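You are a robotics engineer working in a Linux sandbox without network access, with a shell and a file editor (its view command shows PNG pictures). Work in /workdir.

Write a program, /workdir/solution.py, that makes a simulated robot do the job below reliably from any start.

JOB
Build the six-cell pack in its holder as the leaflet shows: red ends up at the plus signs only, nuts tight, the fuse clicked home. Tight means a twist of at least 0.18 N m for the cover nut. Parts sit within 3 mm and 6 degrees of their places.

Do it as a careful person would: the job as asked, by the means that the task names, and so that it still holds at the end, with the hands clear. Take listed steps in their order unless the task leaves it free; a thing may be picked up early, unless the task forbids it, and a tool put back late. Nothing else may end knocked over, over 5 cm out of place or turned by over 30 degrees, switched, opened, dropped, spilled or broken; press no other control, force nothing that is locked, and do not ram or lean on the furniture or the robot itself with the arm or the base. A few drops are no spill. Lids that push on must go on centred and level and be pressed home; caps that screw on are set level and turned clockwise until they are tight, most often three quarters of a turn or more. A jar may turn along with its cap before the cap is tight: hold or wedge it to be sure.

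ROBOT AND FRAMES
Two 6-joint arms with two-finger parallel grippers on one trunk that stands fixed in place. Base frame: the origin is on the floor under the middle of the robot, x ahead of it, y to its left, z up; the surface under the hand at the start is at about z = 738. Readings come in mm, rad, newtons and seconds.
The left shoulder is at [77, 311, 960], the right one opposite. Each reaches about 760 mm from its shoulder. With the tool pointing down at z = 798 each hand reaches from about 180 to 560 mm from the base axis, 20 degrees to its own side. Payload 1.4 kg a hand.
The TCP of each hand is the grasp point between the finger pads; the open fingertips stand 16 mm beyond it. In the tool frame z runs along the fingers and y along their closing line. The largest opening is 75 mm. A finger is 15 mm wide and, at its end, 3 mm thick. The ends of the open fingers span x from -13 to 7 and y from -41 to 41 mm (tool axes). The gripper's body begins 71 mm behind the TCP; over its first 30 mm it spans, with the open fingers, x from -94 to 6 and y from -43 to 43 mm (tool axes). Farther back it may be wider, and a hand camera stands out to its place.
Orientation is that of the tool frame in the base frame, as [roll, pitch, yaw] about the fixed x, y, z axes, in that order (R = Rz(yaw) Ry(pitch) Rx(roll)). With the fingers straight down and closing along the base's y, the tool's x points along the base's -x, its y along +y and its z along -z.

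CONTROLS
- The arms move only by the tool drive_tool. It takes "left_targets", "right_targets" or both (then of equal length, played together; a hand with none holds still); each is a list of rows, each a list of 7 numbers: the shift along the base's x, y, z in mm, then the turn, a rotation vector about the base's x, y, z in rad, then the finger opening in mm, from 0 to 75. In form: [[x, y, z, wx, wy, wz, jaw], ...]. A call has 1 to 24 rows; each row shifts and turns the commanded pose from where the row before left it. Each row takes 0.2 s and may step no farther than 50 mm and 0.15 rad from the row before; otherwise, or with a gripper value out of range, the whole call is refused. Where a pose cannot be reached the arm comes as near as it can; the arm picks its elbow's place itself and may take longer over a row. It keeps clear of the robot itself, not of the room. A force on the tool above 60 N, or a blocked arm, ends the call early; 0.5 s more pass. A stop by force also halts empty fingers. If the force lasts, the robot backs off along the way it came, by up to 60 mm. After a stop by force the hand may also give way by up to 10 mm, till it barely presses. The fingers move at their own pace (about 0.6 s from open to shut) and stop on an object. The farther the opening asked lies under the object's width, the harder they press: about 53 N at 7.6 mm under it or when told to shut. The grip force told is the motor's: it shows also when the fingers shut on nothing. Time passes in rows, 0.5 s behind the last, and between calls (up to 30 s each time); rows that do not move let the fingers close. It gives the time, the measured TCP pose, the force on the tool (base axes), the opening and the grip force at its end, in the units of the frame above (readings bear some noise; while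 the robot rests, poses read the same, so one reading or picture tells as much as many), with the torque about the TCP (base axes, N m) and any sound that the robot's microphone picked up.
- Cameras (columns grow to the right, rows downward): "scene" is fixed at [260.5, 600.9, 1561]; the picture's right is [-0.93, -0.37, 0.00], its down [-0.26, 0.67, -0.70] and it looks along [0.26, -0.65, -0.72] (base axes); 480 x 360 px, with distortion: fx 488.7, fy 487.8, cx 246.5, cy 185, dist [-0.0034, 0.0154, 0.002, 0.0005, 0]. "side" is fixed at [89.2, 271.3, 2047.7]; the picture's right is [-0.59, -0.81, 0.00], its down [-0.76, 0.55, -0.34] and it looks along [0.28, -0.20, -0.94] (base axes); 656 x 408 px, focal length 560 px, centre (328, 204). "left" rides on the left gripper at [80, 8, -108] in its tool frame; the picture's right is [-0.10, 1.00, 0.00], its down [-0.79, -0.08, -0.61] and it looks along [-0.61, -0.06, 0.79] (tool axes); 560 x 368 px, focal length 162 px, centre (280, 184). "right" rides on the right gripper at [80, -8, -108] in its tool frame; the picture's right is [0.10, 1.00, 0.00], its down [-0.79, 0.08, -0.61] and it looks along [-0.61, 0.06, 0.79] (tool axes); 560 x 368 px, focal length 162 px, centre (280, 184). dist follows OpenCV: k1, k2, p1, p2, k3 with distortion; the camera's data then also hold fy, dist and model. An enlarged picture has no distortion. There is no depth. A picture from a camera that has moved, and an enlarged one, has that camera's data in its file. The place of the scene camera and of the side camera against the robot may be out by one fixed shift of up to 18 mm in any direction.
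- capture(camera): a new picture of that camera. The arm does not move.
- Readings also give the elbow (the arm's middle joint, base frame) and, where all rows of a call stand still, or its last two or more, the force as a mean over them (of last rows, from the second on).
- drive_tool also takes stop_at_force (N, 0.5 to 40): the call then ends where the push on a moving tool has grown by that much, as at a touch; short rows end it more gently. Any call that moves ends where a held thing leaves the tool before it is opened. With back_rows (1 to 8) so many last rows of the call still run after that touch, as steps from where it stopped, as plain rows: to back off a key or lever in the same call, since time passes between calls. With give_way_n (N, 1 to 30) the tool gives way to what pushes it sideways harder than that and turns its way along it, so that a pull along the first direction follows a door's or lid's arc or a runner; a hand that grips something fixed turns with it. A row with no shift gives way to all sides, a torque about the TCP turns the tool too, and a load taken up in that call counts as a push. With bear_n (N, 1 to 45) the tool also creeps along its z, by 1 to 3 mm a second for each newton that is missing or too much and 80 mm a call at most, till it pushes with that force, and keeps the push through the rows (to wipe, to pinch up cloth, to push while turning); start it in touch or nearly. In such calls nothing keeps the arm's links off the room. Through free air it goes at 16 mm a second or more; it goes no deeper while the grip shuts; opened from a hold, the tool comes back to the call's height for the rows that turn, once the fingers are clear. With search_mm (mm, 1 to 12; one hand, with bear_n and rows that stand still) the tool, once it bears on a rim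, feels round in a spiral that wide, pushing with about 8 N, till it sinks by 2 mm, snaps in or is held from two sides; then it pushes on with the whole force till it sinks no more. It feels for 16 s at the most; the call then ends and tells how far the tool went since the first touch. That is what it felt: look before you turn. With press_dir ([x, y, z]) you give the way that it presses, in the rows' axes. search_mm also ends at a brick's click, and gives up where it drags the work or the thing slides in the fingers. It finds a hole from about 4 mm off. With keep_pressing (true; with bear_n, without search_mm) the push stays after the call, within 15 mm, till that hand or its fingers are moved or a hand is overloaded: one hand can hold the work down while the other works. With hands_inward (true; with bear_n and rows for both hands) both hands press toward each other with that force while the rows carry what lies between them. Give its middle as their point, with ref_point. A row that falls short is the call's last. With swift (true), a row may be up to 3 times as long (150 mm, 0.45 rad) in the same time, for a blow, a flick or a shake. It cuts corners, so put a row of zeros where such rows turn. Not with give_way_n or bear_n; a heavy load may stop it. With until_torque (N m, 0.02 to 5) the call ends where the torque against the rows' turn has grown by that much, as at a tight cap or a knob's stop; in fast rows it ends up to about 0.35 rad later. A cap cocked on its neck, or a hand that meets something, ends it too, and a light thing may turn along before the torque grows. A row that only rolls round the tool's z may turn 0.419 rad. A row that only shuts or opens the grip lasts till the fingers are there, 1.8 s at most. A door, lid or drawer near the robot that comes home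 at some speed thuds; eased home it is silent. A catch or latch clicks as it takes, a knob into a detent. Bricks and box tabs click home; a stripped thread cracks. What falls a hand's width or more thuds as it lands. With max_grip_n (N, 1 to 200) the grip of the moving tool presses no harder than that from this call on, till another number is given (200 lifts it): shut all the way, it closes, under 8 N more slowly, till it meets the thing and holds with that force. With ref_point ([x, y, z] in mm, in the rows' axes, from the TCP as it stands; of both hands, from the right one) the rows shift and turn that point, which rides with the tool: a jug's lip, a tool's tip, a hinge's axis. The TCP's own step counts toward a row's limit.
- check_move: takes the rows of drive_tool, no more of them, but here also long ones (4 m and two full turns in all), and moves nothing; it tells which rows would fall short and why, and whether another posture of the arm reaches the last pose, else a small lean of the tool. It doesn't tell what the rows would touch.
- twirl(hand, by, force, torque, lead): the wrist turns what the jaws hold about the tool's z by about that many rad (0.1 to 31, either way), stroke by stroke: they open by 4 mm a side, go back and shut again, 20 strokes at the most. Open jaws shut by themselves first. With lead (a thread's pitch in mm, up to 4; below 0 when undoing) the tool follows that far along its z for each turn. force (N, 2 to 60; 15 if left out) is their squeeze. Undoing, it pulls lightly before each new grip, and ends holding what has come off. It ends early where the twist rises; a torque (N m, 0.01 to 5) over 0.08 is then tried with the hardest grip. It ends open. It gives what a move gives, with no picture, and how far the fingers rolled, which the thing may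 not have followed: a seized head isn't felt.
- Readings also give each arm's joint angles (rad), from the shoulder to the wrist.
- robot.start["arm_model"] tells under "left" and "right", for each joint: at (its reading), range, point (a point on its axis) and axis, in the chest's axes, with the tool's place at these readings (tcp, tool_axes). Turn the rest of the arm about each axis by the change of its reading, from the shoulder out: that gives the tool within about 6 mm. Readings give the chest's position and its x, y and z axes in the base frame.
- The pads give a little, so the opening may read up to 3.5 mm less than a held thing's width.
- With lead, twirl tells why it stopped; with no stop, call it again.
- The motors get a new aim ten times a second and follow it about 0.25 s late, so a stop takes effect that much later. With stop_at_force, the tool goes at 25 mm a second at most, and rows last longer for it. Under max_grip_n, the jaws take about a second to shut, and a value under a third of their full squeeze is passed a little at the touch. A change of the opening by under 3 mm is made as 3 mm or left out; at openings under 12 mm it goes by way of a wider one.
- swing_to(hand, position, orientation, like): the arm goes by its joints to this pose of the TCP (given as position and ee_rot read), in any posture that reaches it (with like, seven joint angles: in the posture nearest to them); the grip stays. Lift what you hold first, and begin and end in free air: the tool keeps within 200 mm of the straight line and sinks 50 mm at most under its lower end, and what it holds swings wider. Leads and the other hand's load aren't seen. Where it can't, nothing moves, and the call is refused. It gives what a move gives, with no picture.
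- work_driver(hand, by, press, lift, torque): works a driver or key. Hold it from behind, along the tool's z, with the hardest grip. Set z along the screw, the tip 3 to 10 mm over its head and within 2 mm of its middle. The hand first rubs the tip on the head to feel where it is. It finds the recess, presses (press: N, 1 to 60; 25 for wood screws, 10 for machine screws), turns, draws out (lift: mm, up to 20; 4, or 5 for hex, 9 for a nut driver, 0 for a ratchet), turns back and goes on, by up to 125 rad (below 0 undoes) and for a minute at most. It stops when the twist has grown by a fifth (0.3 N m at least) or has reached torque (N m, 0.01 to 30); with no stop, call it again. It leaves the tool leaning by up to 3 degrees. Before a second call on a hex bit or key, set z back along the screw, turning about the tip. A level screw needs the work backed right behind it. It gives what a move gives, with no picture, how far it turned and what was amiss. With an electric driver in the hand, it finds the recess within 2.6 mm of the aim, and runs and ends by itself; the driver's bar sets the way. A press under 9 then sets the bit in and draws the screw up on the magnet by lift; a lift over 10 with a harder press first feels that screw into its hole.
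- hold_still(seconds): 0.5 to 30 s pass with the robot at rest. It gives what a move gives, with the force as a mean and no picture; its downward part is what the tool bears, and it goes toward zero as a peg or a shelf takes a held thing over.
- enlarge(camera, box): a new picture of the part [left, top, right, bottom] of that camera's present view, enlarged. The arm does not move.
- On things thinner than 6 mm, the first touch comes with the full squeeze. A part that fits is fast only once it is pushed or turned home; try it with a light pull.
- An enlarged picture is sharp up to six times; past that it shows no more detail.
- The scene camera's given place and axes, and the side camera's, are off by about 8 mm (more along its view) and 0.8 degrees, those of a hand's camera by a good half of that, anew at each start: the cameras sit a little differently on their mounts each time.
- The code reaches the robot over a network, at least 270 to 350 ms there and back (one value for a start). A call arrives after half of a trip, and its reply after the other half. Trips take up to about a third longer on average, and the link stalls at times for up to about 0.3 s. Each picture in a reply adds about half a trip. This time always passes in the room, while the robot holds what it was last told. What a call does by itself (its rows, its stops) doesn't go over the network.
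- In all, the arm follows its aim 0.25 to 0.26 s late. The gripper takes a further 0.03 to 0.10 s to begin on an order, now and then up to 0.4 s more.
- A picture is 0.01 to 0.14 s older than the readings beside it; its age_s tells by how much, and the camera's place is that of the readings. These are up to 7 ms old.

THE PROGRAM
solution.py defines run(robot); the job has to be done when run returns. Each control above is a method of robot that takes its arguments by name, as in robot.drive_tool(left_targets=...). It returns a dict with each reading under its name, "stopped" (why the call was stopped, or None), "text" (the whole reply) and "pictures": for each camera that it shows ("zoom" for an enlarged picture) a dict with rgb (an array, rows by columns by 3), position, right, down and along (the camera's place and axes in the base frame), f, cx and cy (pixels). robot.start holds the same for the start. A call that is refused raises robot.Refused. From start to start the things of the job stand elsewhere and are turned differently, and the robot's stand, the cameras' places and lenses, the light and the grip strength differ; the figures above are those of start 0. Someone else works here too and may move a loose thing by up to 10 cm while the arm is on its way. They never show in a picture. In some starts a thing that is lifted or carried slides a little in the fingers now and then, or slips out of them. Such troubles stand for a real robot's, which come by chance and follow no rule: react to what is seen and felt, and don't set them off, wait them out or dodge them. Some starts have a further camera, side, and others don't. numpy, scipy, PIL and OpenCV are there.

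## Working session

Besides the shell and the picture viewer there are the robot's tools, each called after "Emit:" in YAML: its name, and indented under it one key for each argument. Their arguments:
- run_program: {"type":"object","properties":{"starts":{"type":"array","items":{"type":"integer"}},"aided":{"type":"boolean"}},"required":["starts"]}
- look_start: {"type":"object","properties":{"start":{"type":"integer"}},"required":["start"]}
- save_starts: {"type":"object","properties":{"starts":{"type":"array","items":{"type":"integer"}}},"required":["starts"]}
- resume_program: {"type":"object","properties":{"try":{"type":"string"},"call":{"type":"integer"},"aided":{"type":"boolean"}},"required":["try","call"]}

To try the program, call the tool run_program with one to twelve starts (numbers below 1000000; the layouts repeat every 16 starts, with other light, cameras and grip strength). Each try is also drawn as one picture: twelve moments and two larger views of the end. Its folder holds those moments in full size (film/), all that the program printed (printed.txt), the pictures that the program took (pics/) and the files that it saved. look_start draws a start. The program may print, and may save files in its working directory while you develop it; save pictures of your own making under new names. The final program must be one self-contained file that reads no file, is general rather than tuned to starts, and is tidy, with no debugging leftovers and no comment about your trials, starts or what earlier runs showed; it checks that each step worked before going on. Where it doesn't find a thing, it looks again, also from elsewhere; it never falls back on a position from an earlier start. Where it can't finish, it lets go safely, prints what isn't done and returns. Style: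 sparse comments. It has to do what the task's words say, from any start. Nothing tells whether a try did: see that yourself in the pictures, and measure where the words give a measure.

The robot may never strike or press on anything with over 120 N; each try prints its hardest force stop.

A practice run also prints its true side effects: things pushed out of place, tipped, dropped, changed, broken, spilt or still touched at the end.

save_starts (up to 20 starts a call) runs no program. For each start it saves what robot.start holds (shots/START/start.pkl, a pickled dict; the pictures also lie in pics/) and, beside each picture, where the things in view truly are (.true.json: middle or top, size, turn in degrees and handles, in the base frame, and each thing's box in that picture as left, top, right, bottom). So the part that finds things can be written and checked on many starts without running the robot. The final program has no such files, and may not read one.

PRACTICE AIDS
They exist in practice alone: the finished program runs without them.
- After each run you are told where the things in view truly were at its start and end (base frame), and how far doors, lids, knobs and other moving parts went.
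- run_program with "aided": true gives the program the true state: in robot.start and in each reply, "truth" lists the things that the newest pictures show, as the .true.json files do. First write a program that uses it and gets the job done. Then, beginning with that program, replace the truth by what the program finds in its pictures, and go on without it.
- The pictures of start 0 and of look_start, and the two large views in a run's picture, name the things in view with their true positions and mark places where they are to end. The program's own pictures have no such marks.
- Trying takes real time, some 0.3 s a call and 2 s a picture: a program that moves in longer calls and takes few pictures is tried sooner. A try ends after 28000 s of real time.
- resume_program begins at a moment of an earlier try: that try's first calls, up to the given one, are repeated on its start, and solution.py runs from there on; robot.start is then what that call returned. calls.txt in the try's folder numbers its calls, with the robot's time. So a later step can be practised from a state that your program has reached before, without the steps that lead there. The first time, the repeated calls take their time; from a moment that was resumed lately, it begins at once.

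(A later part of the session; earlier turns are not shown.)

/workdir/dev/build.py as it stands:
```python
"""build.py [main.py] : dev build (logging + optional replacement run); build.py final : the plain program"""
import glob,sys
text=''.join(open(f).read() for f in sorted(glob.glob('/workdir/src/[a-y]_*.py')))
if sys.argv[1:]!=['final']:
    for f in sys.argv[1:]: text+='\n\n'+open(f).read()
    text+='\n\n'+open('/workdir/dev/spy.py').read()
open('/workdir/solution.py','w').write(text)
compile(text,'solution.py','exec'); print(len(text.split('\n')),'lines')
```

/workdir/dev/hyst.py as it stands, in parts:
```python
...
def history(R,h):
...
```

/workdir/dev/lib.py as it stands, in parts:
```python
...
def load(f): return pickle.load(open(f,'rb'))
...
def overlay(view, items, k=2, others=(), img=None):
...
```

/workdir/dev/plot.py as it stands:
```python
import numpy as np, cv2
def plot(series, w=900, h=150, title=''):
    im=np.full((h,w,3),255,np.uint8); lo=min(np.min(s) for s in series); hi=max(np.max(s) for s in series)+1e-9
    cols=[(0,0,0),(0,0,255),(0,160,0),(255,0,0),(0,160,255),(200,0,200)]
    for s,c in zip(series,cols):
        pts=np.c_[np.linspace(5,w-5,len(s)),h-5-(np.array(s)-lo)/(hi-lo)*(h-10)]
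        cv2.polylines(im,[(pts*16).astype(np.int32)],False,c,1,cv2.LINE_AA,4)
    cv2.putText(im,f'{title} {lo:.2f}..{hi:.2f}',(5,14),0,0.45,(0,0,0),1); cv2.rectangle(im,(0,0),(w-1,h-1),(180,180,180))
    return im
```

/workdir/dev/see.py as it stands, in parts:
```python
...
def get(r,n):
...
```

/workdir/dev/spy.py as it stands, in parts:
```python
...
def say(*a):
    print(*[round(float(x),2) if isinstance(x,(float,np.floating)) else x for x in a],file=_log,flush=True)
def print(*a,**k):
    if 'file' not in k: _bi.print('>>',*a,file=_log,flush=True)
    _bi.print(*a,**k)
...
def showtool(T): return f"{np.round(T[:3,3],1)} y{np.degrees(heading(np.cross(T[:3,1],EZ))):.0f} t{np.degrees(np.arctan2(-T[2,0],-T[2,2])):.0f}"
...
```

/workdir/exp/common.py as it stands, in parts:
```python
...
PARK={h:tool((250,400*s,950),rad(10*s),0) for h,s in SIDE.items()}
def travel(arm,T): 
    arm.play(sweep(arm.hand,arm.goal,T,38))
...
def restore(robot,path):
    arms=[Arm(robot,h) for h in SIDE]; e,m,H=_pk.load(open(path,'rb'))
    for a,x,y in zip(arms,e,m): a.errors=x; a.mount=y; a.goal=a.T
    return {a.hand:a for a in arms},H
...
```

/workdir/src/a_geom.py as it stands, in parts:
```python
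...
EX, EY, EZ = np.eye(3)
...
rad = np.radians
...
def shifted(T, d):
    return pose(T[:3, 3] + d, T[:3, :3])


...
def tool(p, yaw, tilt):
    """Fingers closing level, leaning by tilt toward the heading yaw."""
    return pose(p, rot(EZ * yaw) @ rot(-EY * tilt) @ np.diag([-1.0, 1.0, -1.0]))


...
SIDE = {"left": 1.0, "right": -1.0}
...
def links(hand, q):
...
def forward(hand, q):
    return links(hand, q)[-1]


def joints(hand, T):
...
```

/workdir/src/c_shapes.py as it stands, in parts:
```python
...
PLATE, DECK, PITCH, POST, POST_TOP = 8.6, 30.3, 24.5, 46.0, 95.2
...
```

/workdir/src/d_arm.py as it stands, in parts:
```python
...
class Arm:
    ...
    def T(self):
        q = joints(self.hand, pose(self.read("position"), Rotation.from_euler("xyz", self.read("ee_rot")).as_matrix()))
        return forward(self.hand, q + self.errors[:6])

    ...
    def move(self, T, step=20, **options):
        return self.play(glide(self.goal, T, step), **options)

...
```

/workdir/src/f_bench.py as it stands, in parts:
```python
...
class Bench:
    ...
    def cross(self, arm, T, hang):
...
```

```bash
cd /workdir; R=$(ls runs | tail -1); cat runs/$R/log.txt | cut -c1-200
```

```text
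#1 l travel<run n2 [250. 400. 950.] y10 t-0 miss[ 0.3  0.8 -0.5] F[-1  2  0] M[-0.06 -0.06 -0.06] w75.0/0 
#2 r travel<run n12 [520. -80. 860.] y20 t35 miss[1.3 0.9 0.7] F[-2 -1  0] M[ 0.   -0.02  0.01] w75.0/0 
zero sd [0. 0. 0.] 
 [[0. 0. 0. 0. 0.]
 [0. 0. 0. 0. 0.]
 [0. 0. 0. 0. 0.]]
tiny sd [0.03 0.   0.  ] 
 [[-0.  -0.  -0.1 -0.1 -0.1 -0.1 -0.1 -0.2 -0.1 -0.1 -0.1 -0.1 -0.2 -0.2]
 [ 0.   0.   0.   0.   0.   0.   0.   0.   0.   0.   0.   0.   0.   0. ]
 [ 0.   0.   0.   0.   0.   0.   0.   0.   0.   0.   0.   0.   0.   0. ]]
x0.5 sd [0.52 0.33 0.63] 
 [[-0.5 -1.1 -0.6  0.1  0.1 -0.4  0.1  0.9  0.4 -0.1 -0.1 -0.6  0.1 -0.2 -0.2  0.5]
 [-0.5 -0.2 -0.2  0.3  0.3  0.3  0.3  0.1  0.2  0.2  0.6  0.6 -0.2 -0.4 -0.2 -0.7]
 [-0.8 -0.6 -1.7 -0.3  0.1  0.1  1.1  0.5  0.8  0.8  0.4  0.4  0.8  0.9  0.2  0.2]]
x-0.5 +still sd [0.48 0.3  0.73] 
 [[ 0.4 -0.2  0.3  0.8  0.4  0.9 -0.1  0.1  0.6  0.  -0.2 -0.2  0.4  0.   0.1 -0.1]
 [ 0.1  0.2  0.2  0.2  0.2  0.2 -0.4 -0.4 -0.4 -0.7 -0.2 -1.  -1.1 -1.  -1.4 -1.7]
 [ 0.  -1.8 -1.8 -1.8 -3.2 -3.2 -3.6 -4.3 -4.3 -4.7 -4.7 -6.1 -6.  -4.6 -4.7 -4.8]]
y0.5 sd [0.48 0.57 0.53] 
 [[-0.2 -0.1 -0.9 -0.8 -0.5 -0.8 -0.2 -0.2 -0.4 -0.7  0.5 -0.3 -0.2 -0.2 -0.3  0.1]
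 [-0.1 -0.6  0.2 -0.5 -0.7  0.4  0.2 -0.2 -0.3 -0.2  0.1  1.   0.3  1.1  0.7  0.4]
 [-0.1  0.2  0.1  0.2  0.6  0.6  1.7  1.7  1.6  1.7  3.6  3.9  3.8  4.1  4.2  3.9]]
z-2 sd [0.45 0.36 0.66] 
 [[-0.1  0.9  1.   0.9  1.   0.7  0.9  1.1  1.1  1.1  1.3  1.3  2.7  3.4]
 [ 0.1  0.4  0.6  0.1  0.4  0.5  1.   0.7  1.   1.4  0.9  1.6  1.7  2.3]
 [ 0.8  2.2  2.2  2.7  2.4  1.2  1.8  2.2  3.1  2.7  3.   4.2  4.7  5.5]]
z+2 slow sd [0.39 0.35 0.55] 
 [[  0.    0.   -0.2  -0.2  -0.5  -1.6  -1.9  -2.2  -3.1  -4.   -4.1  -4.4  -4.2  -4.1]
 [ -0.2  -0.8  -0.8  -0.9  -1.   -0.8  -1.2  -1.7  -2.2  -2.6  -2.4  -3.2  -2.7  -2.6]
 [ -2.   -3.2  -5.3  -7.2  -8.9 -10.  -11.5 -12.7 -13.7 -13.9 -15.  -15.5 -16.1 -17.5]]
loop sd [1.05 0.84 2.33] 
 [[ 2.   1.8  0.4  1.5  0.7  2.   2.7  2.1  0.6  1.5  2.8  2.5  2.2  1.6]
 [ 1.5  0.8  0.5  1.1  1.1  1.1  0.4  0.1  1.2  1.8  1.8  1.5 -0.1  1.3]
 [ 8.1  7.5  6.1  8.4  8.1  9.1  9.9  8.8  8.   9.5 10.3  8.9  8.7  8.8]]
loop fast sd [0.47 0.78 0.73] 
 [[ 0.1 -0.6 -0.1 -0.7 -0.8 -0.8  0.   0.   0.7  0.7  0.6 -0.1  0.5  0.6]
 [ 0.3 -0.7 -1.5  0.   0.2 -0.1  0.  -0.2  0.2 -0.3  0.6 -0.7  0.5  0.2]
 [-0.5 -1.3 -1.2 -1.4 -0.9 -1.6 -0.5 -0.8 -0.5 -1.  -0.9 -2.3 -0.8 -1. ]]
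calls 134 real 107.78 cpu 0.52
```

```bash
cd /workdir
cat > exp/e5.py <<'E'
def run(robot):
    global FRICTION
    FRICTION=FRICTION*0
    A,H=restore(robot,'/workdir/runs/008_start0/cal.pkl'); a=A['right']; z0=H[2,3]-PLATE; rng=np.random.default_rng(0); travel(A['left'],PARK['left']); a.jaw=0
    for yaw,tilt in ((0,40),(60,30)):
        P=tool((420,-340,z0+16),rad(yaw),rad(tilt)); travel(a,shifted(P,EZ*120)); a.move(shifted(P,EZ*10)); a.move(P); q0=joints(a.hand,P); L=links(a.hand,q0)
        ax=np.array([L[j][:3,:3]@x for j,x in enumerate([EZ,EY,EY,EY,-EX,-EZ])]); p=np.array([l[:3,3] for l in L]); J=np.cross(ax,p[6]-p[:6])/1000
        for F in [(0,0,-4),(0,0,-8),(0,0,-14),(4,0,-14),(-4,0,-14),(0,4,-14),(0,-4,-14),(0,0,-20),(5,5,-20),(-5,-5,-20),(0,0,-10),(0,0,-3)]:
            a.move(forward(a.hand,q0+J@F/np.array([80,80,80,10,10,10])),8); say(F,showtool(a.T))
        a.move(shifted(P,EZ*120))
E
python dev/build.py exp/common.py exp/e5.py
```

```text
1026 lines
```

Emit:
run_program:
  starts: [0]
  aided: true

```text
start 0: the program ran to its end; ended at 70 s after 33 calls; force stops 0; side effects: none; picture: runs/014_start0/film.png
truly, at the start (base frame, mm): round cell middle [355.0, 91.0, 773.0], turned 73.0 degrees; round cell middle [462.0, 180.0, 779.0], turned 180.0 degrees; round cell middle [426.0, 180.0, 779.0], turned 180.0 degrees; round cell middle [534.0, 179.0, 779.0], turned 180.0 degrees; round cell middle [637.0, 9.0, 773.0], turned -22.0 degrees; round cell middle [570.0, 179.0, 779.0], turned 180.0 degrees; contact board middle [298.0, -80.0, 742.0], turned 0.0 degrees; pack cover middle [569.0, -236.0, 772.0], turned 86.0 degrees; cover nut middle [429.0, -84.0, 744.0], turned 43.0 degrees; cover nut middle [461.0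, -161.0, 744.0], turned 156.0 degrees; plug-in fuse middle [398.0, -25.0, 743.0], turned -121.0 degrees; cell case middle [530.0, -80.0, 795.0], turned -97.0 degrees; fuse block middle [466.0, 58.0, 747.0], turned -97.0 degrees; cell block middle [480.0, 179.0, 751.0], turned 0.0 degrees
truly, at the end (base frame, mm): round cell middle [355.0, 91.0, 773.0], turned 73.0 degrees; round cell middle [462.0, 180.0, 779.0], turned 180.0 degrees; round cell middle [426.0, 180.0, 779.0], turned 180.0 degrees; round cell middle [534.0, 179.0, 779.0], turned 180.0 degrees; round cell middle [637.0, 9.0, 773.0], turned -22.0 degrees; round cell middle [570.0, 179.0, 779.0], turned 180.0 degrees; contact board middle [298.0, -80.0, 742.0], turned 0.0 degrees; pack cover middle [569.0, -236.0, 772.0], turned 86.0 degrees; cover nut middle [429.0, -84.0, 744.0], turned 43.0 degrees; cover nut middle [461.0, -161.0, 744.0], turned 156.0 degrees; plug-in fuse middle [398.0, -25.0, 743.0], turned -121.0 degrees; cell case middle [530.0, -80.0, 795.0], turned -97.0 degrees; cell block middle [480.0, 179.0, 751.0], turned 0.0 degrees; fuse block middle [466.0, 58.0, 747.0], turned -97.0 degrees
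```

```bash
cd /workdir; R=$(ls runs | tail -1); grep -v '^#' runs/$R/log.txt | cut -c1-200; cat > /tmp/a.py <<'E'
import sys; sys.path.insert(0,'/workdir/dev')
from hyst import *
def jac(hand,q):
    L=links(hand,q); s=SIDE[hand]; ax=np.array([L[j][:3,:3]@a for j,a in enumerate([-s*EZ,EY,EY,EY,s*EX,s*EZ])]); p=np.array([l[:3,3] for l in L])
    return np.vstack([np.cross(ax,p[6]-p[:6]).T/1000,ax.T])
R=f'/workdir/runs/{sys.argv[1]}/'; hist=history(R,'right'); rs={}
with open(R+'rows.pkl','rb') as f:
    while True:
        try: n,k,r=pickle.load(f); rs[n]=r
        except EOFError: break
E_,T_=[],[]
for n,qs,q,_ in hist:
    r=rs[n]; tau=-jac('right',q).T@np.r_[r['right_contact_force'],r['right_torque']]; E_.append(qs[-1]-q); T_.append(tau)
    if abs(r['right_contact_force'][2])>6: print(n,np.round(1000*E_[-1]),tau,r['right_contact_force'])
E_,T_=np.array(E_),np.array(T_)
for j in range(6): print(j,np.polyfit(T_[:,j],E_[:,j],1)**-1,np.polyfit(E_[:,j],T_[:,j],1),np.corrcoef(E_[:,j],T_[:,j])[0,1])
E
python /tmp/a.py $R
```

```text
(0, 0, -4) [ 420.  -339.7  751.5] y0 t40
(0, 0, -8) [ 419.4 -338.8  751. ] y0 t40
(0, 0, -14) [ 417.2 -339.2  749.5] y-0 t39
(4, 0, -14) [ 419.3 -339.3  750.8] y0 t40
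(-4, 0, -14) [ 413.3 -338.7  747.6] y0 t39
(0, 4, -14) [ 417.2 -335.9  749.6] y1 t39
(0, -4, -14) [ 417.  -341.2  749.4] y-0 t39
(0, 0, -20) [ 413.9 -338.1  747.6] y0 t39
(5, 5, -20) [ 418.1 -335.6  749.4] y1 t39
(-5, -5, -20) [ 412.  -340.1  746.6] y-0 t38
(0, 0, -10) [ 419.  -339.7  751. ] y0 t40
(0, 0, -3) [ 420.  -339.7  751.9] y0 t40
(0, 0, -4) [ 420.  -341.7  751.8] y60 t30
(0, 0, -8) [ 419.8 -342.6  751.2] y60 t30
(0, 0, -14) [ 418.6 -342.7  750.4] y60 t29
(4, 0, -14) [ 420.4 -341.7  750.5] y60 t30
(-4, 0, -14) [ 415.5 -342.2  749.5] y60 t29
(0, 4, -14) [ 418.1 -339.2  750.5] y60 t30
(0, -4, -14) [ 418.7 -344.5  750.5] y60 t29
(0, 0, -20) [ 417.8 -341.6  749.7] y60 t29
(5, 5, -20) [ 420.1 -339.4  750.2] y60 t30
(-5, -5, -20) [ 413.1 -343.3  747.8] y60 t29
(0, 0, -10) [ 419.4 -342.6  751.2] y60 t30
(0, 0, -3) [ 420.  -342.5  751.8] y60 t30
calls 33 real 41.1 cpu 0.7
6 [-2. 38. 26. 82.  8. -2.] [ 0.48  2.9   1.88  0.99 -0.12  0.03] [-0.2, -1.3, 8.3]
7 [  0.  62.  37. 157.  13.  -3.] [ 0.44  4.78  2.9   1.57 -0.15  0.08] [-0.8, -1.1, 14.0]
8 [ 5. 52. 16. 79. 14. -1.] [0.28 3.95 1.46 0.86 0.01 0.05] [-3.7, -0.5, 13.4]
9 [ -1.  72.  56. 228.  22.  -1.] [-0.32  5.54  4.26  2.22  0.24 -0.01] [2.3, 0.6, 14.6]
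10 [ 14.  63.  37. 171. -43.  16.] [ 1.21  4.99  3.31  1.79 -0.53  0.08] [-0.2, -2.9, 14.0]
11 [-17.  60.  34. 144.  71. -17.] [-1.75  4.34  1.78  1.07  0.86 -0.2 ] [-2.8, 5.1, 14.2]
12 [ -1.  87.  53. 214.  20.  -1.] [0.15 6.21 4.14 2.21 0.1  0.01] [0.3, -0.5, 17.5]
13 [ 21.  75.  38. 124. -60.  20.] [ 1.81  5.79  1.75  1.09 -0.69  0.19] [-7.2, -4.1, 20.2]
14 [-22.  97.  77. 296. 105. -23.] [-1.83  6.78  4.77  2.59  1.11 -0.15] [1.7, 4.4, 18.3]
15 [  1.  47.  30. 106.  13.   5.] [ 0.29  3.5   1.97  1.1  -0.02  0.02] [-1.2, -0.7, 10.4]
22 [ 4. 37. 18. 20. 28.  3.] [0.29 3.56 2.54 0.64 0.27 0.05] [1.5, -0.9, 9.3]
23 [ 4. 57. 40. 20. 50.  7.] [-0.09  4.29  2.35  0.25  0.54 -0.05] [-0.2, 0.4, 12.5]
24 [  3.  49.  15. -58.  40. -14.] [-0.19  3.79  0.69 -0.76  0.62 -0.16] [-4.7, 1.0, 13.7]
25 [  4.  71.  49. 119.  66.  21.] [0.22 5.89 4.82 1.5  0.66 0.19] [4.7, -1.2, 14.2]
26 [18. 61. 40. 46. -2. 13.] [ 0.97  3.67  1.6  -0.07 -0.01  0.02] [-2.2, -2.5, 11.5]
27 [-10.  59.  27.  12. 115.  -4.] [-0.73  4.55  3.23  0.78  1.06  0.03] [2.6, 1.6, 12.0]
28 [ 2. 82. 51. 38. 78.  5.] [-0.34  6.32  3.41  0.33  0.9  -0.04] [-0.3, 1.0, 18.6]
29 [ 25.  72.  32. -43.  -8.  -4.] [ 1.86  5.94  2.3  -0.31 -0.11  0.  ] [-4.7, -4.7, 19.1]
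30 [-20.  92.  64. 123. 164.  10.] [-1.68  7.79  5.25  1.16  1.79  0.06] [3.9, 4.1, 21.0]
31 [ 7. 45. 24. 21. 43. 10.] [0.53 4.02 2.77 0.67 0.21 0.1 ] [1.2, -1.6, 10.6]
0 [ 90.74 711.6 ] [75.35 -0.1 ] 0.9112669694969214
1 [  75.75 -659.3 ] [73.09  0.23] 0.9823194412437081
2 [ 91.02 195.16] [72.08  0.02] 0.8898958349951915
3 [ 10.99 505.4 ] [9.06 0.1 ] 0.9077481330400274
4 [ 11.31 334.81] [10.74 -0.02] 0.9744237885819046
5 [ 13.2  595.12] [ 6.7  -0.01] 0.7125758208412026
```

```bash
cd /workdir
cd dev; python - <<'E'
from see import *
v=get('012',11); im=v.rgb[::-1,::-1,::-1][0:150,140:440]; a=cv2.resize(im,None,fx=5,fy=5,interpolation=cv2.INTER_CUBIC)
x=v.fits[-1]; o=overlay(v,[(x['shape'],x['T'])],5,x['others'])[::-1,::-1][0:750,700:2200]
cv2.imwrite('/workdir/out/a.png',np.vstack([a[100:700],o[100:700]]))
E
```

```text
(no output)
```

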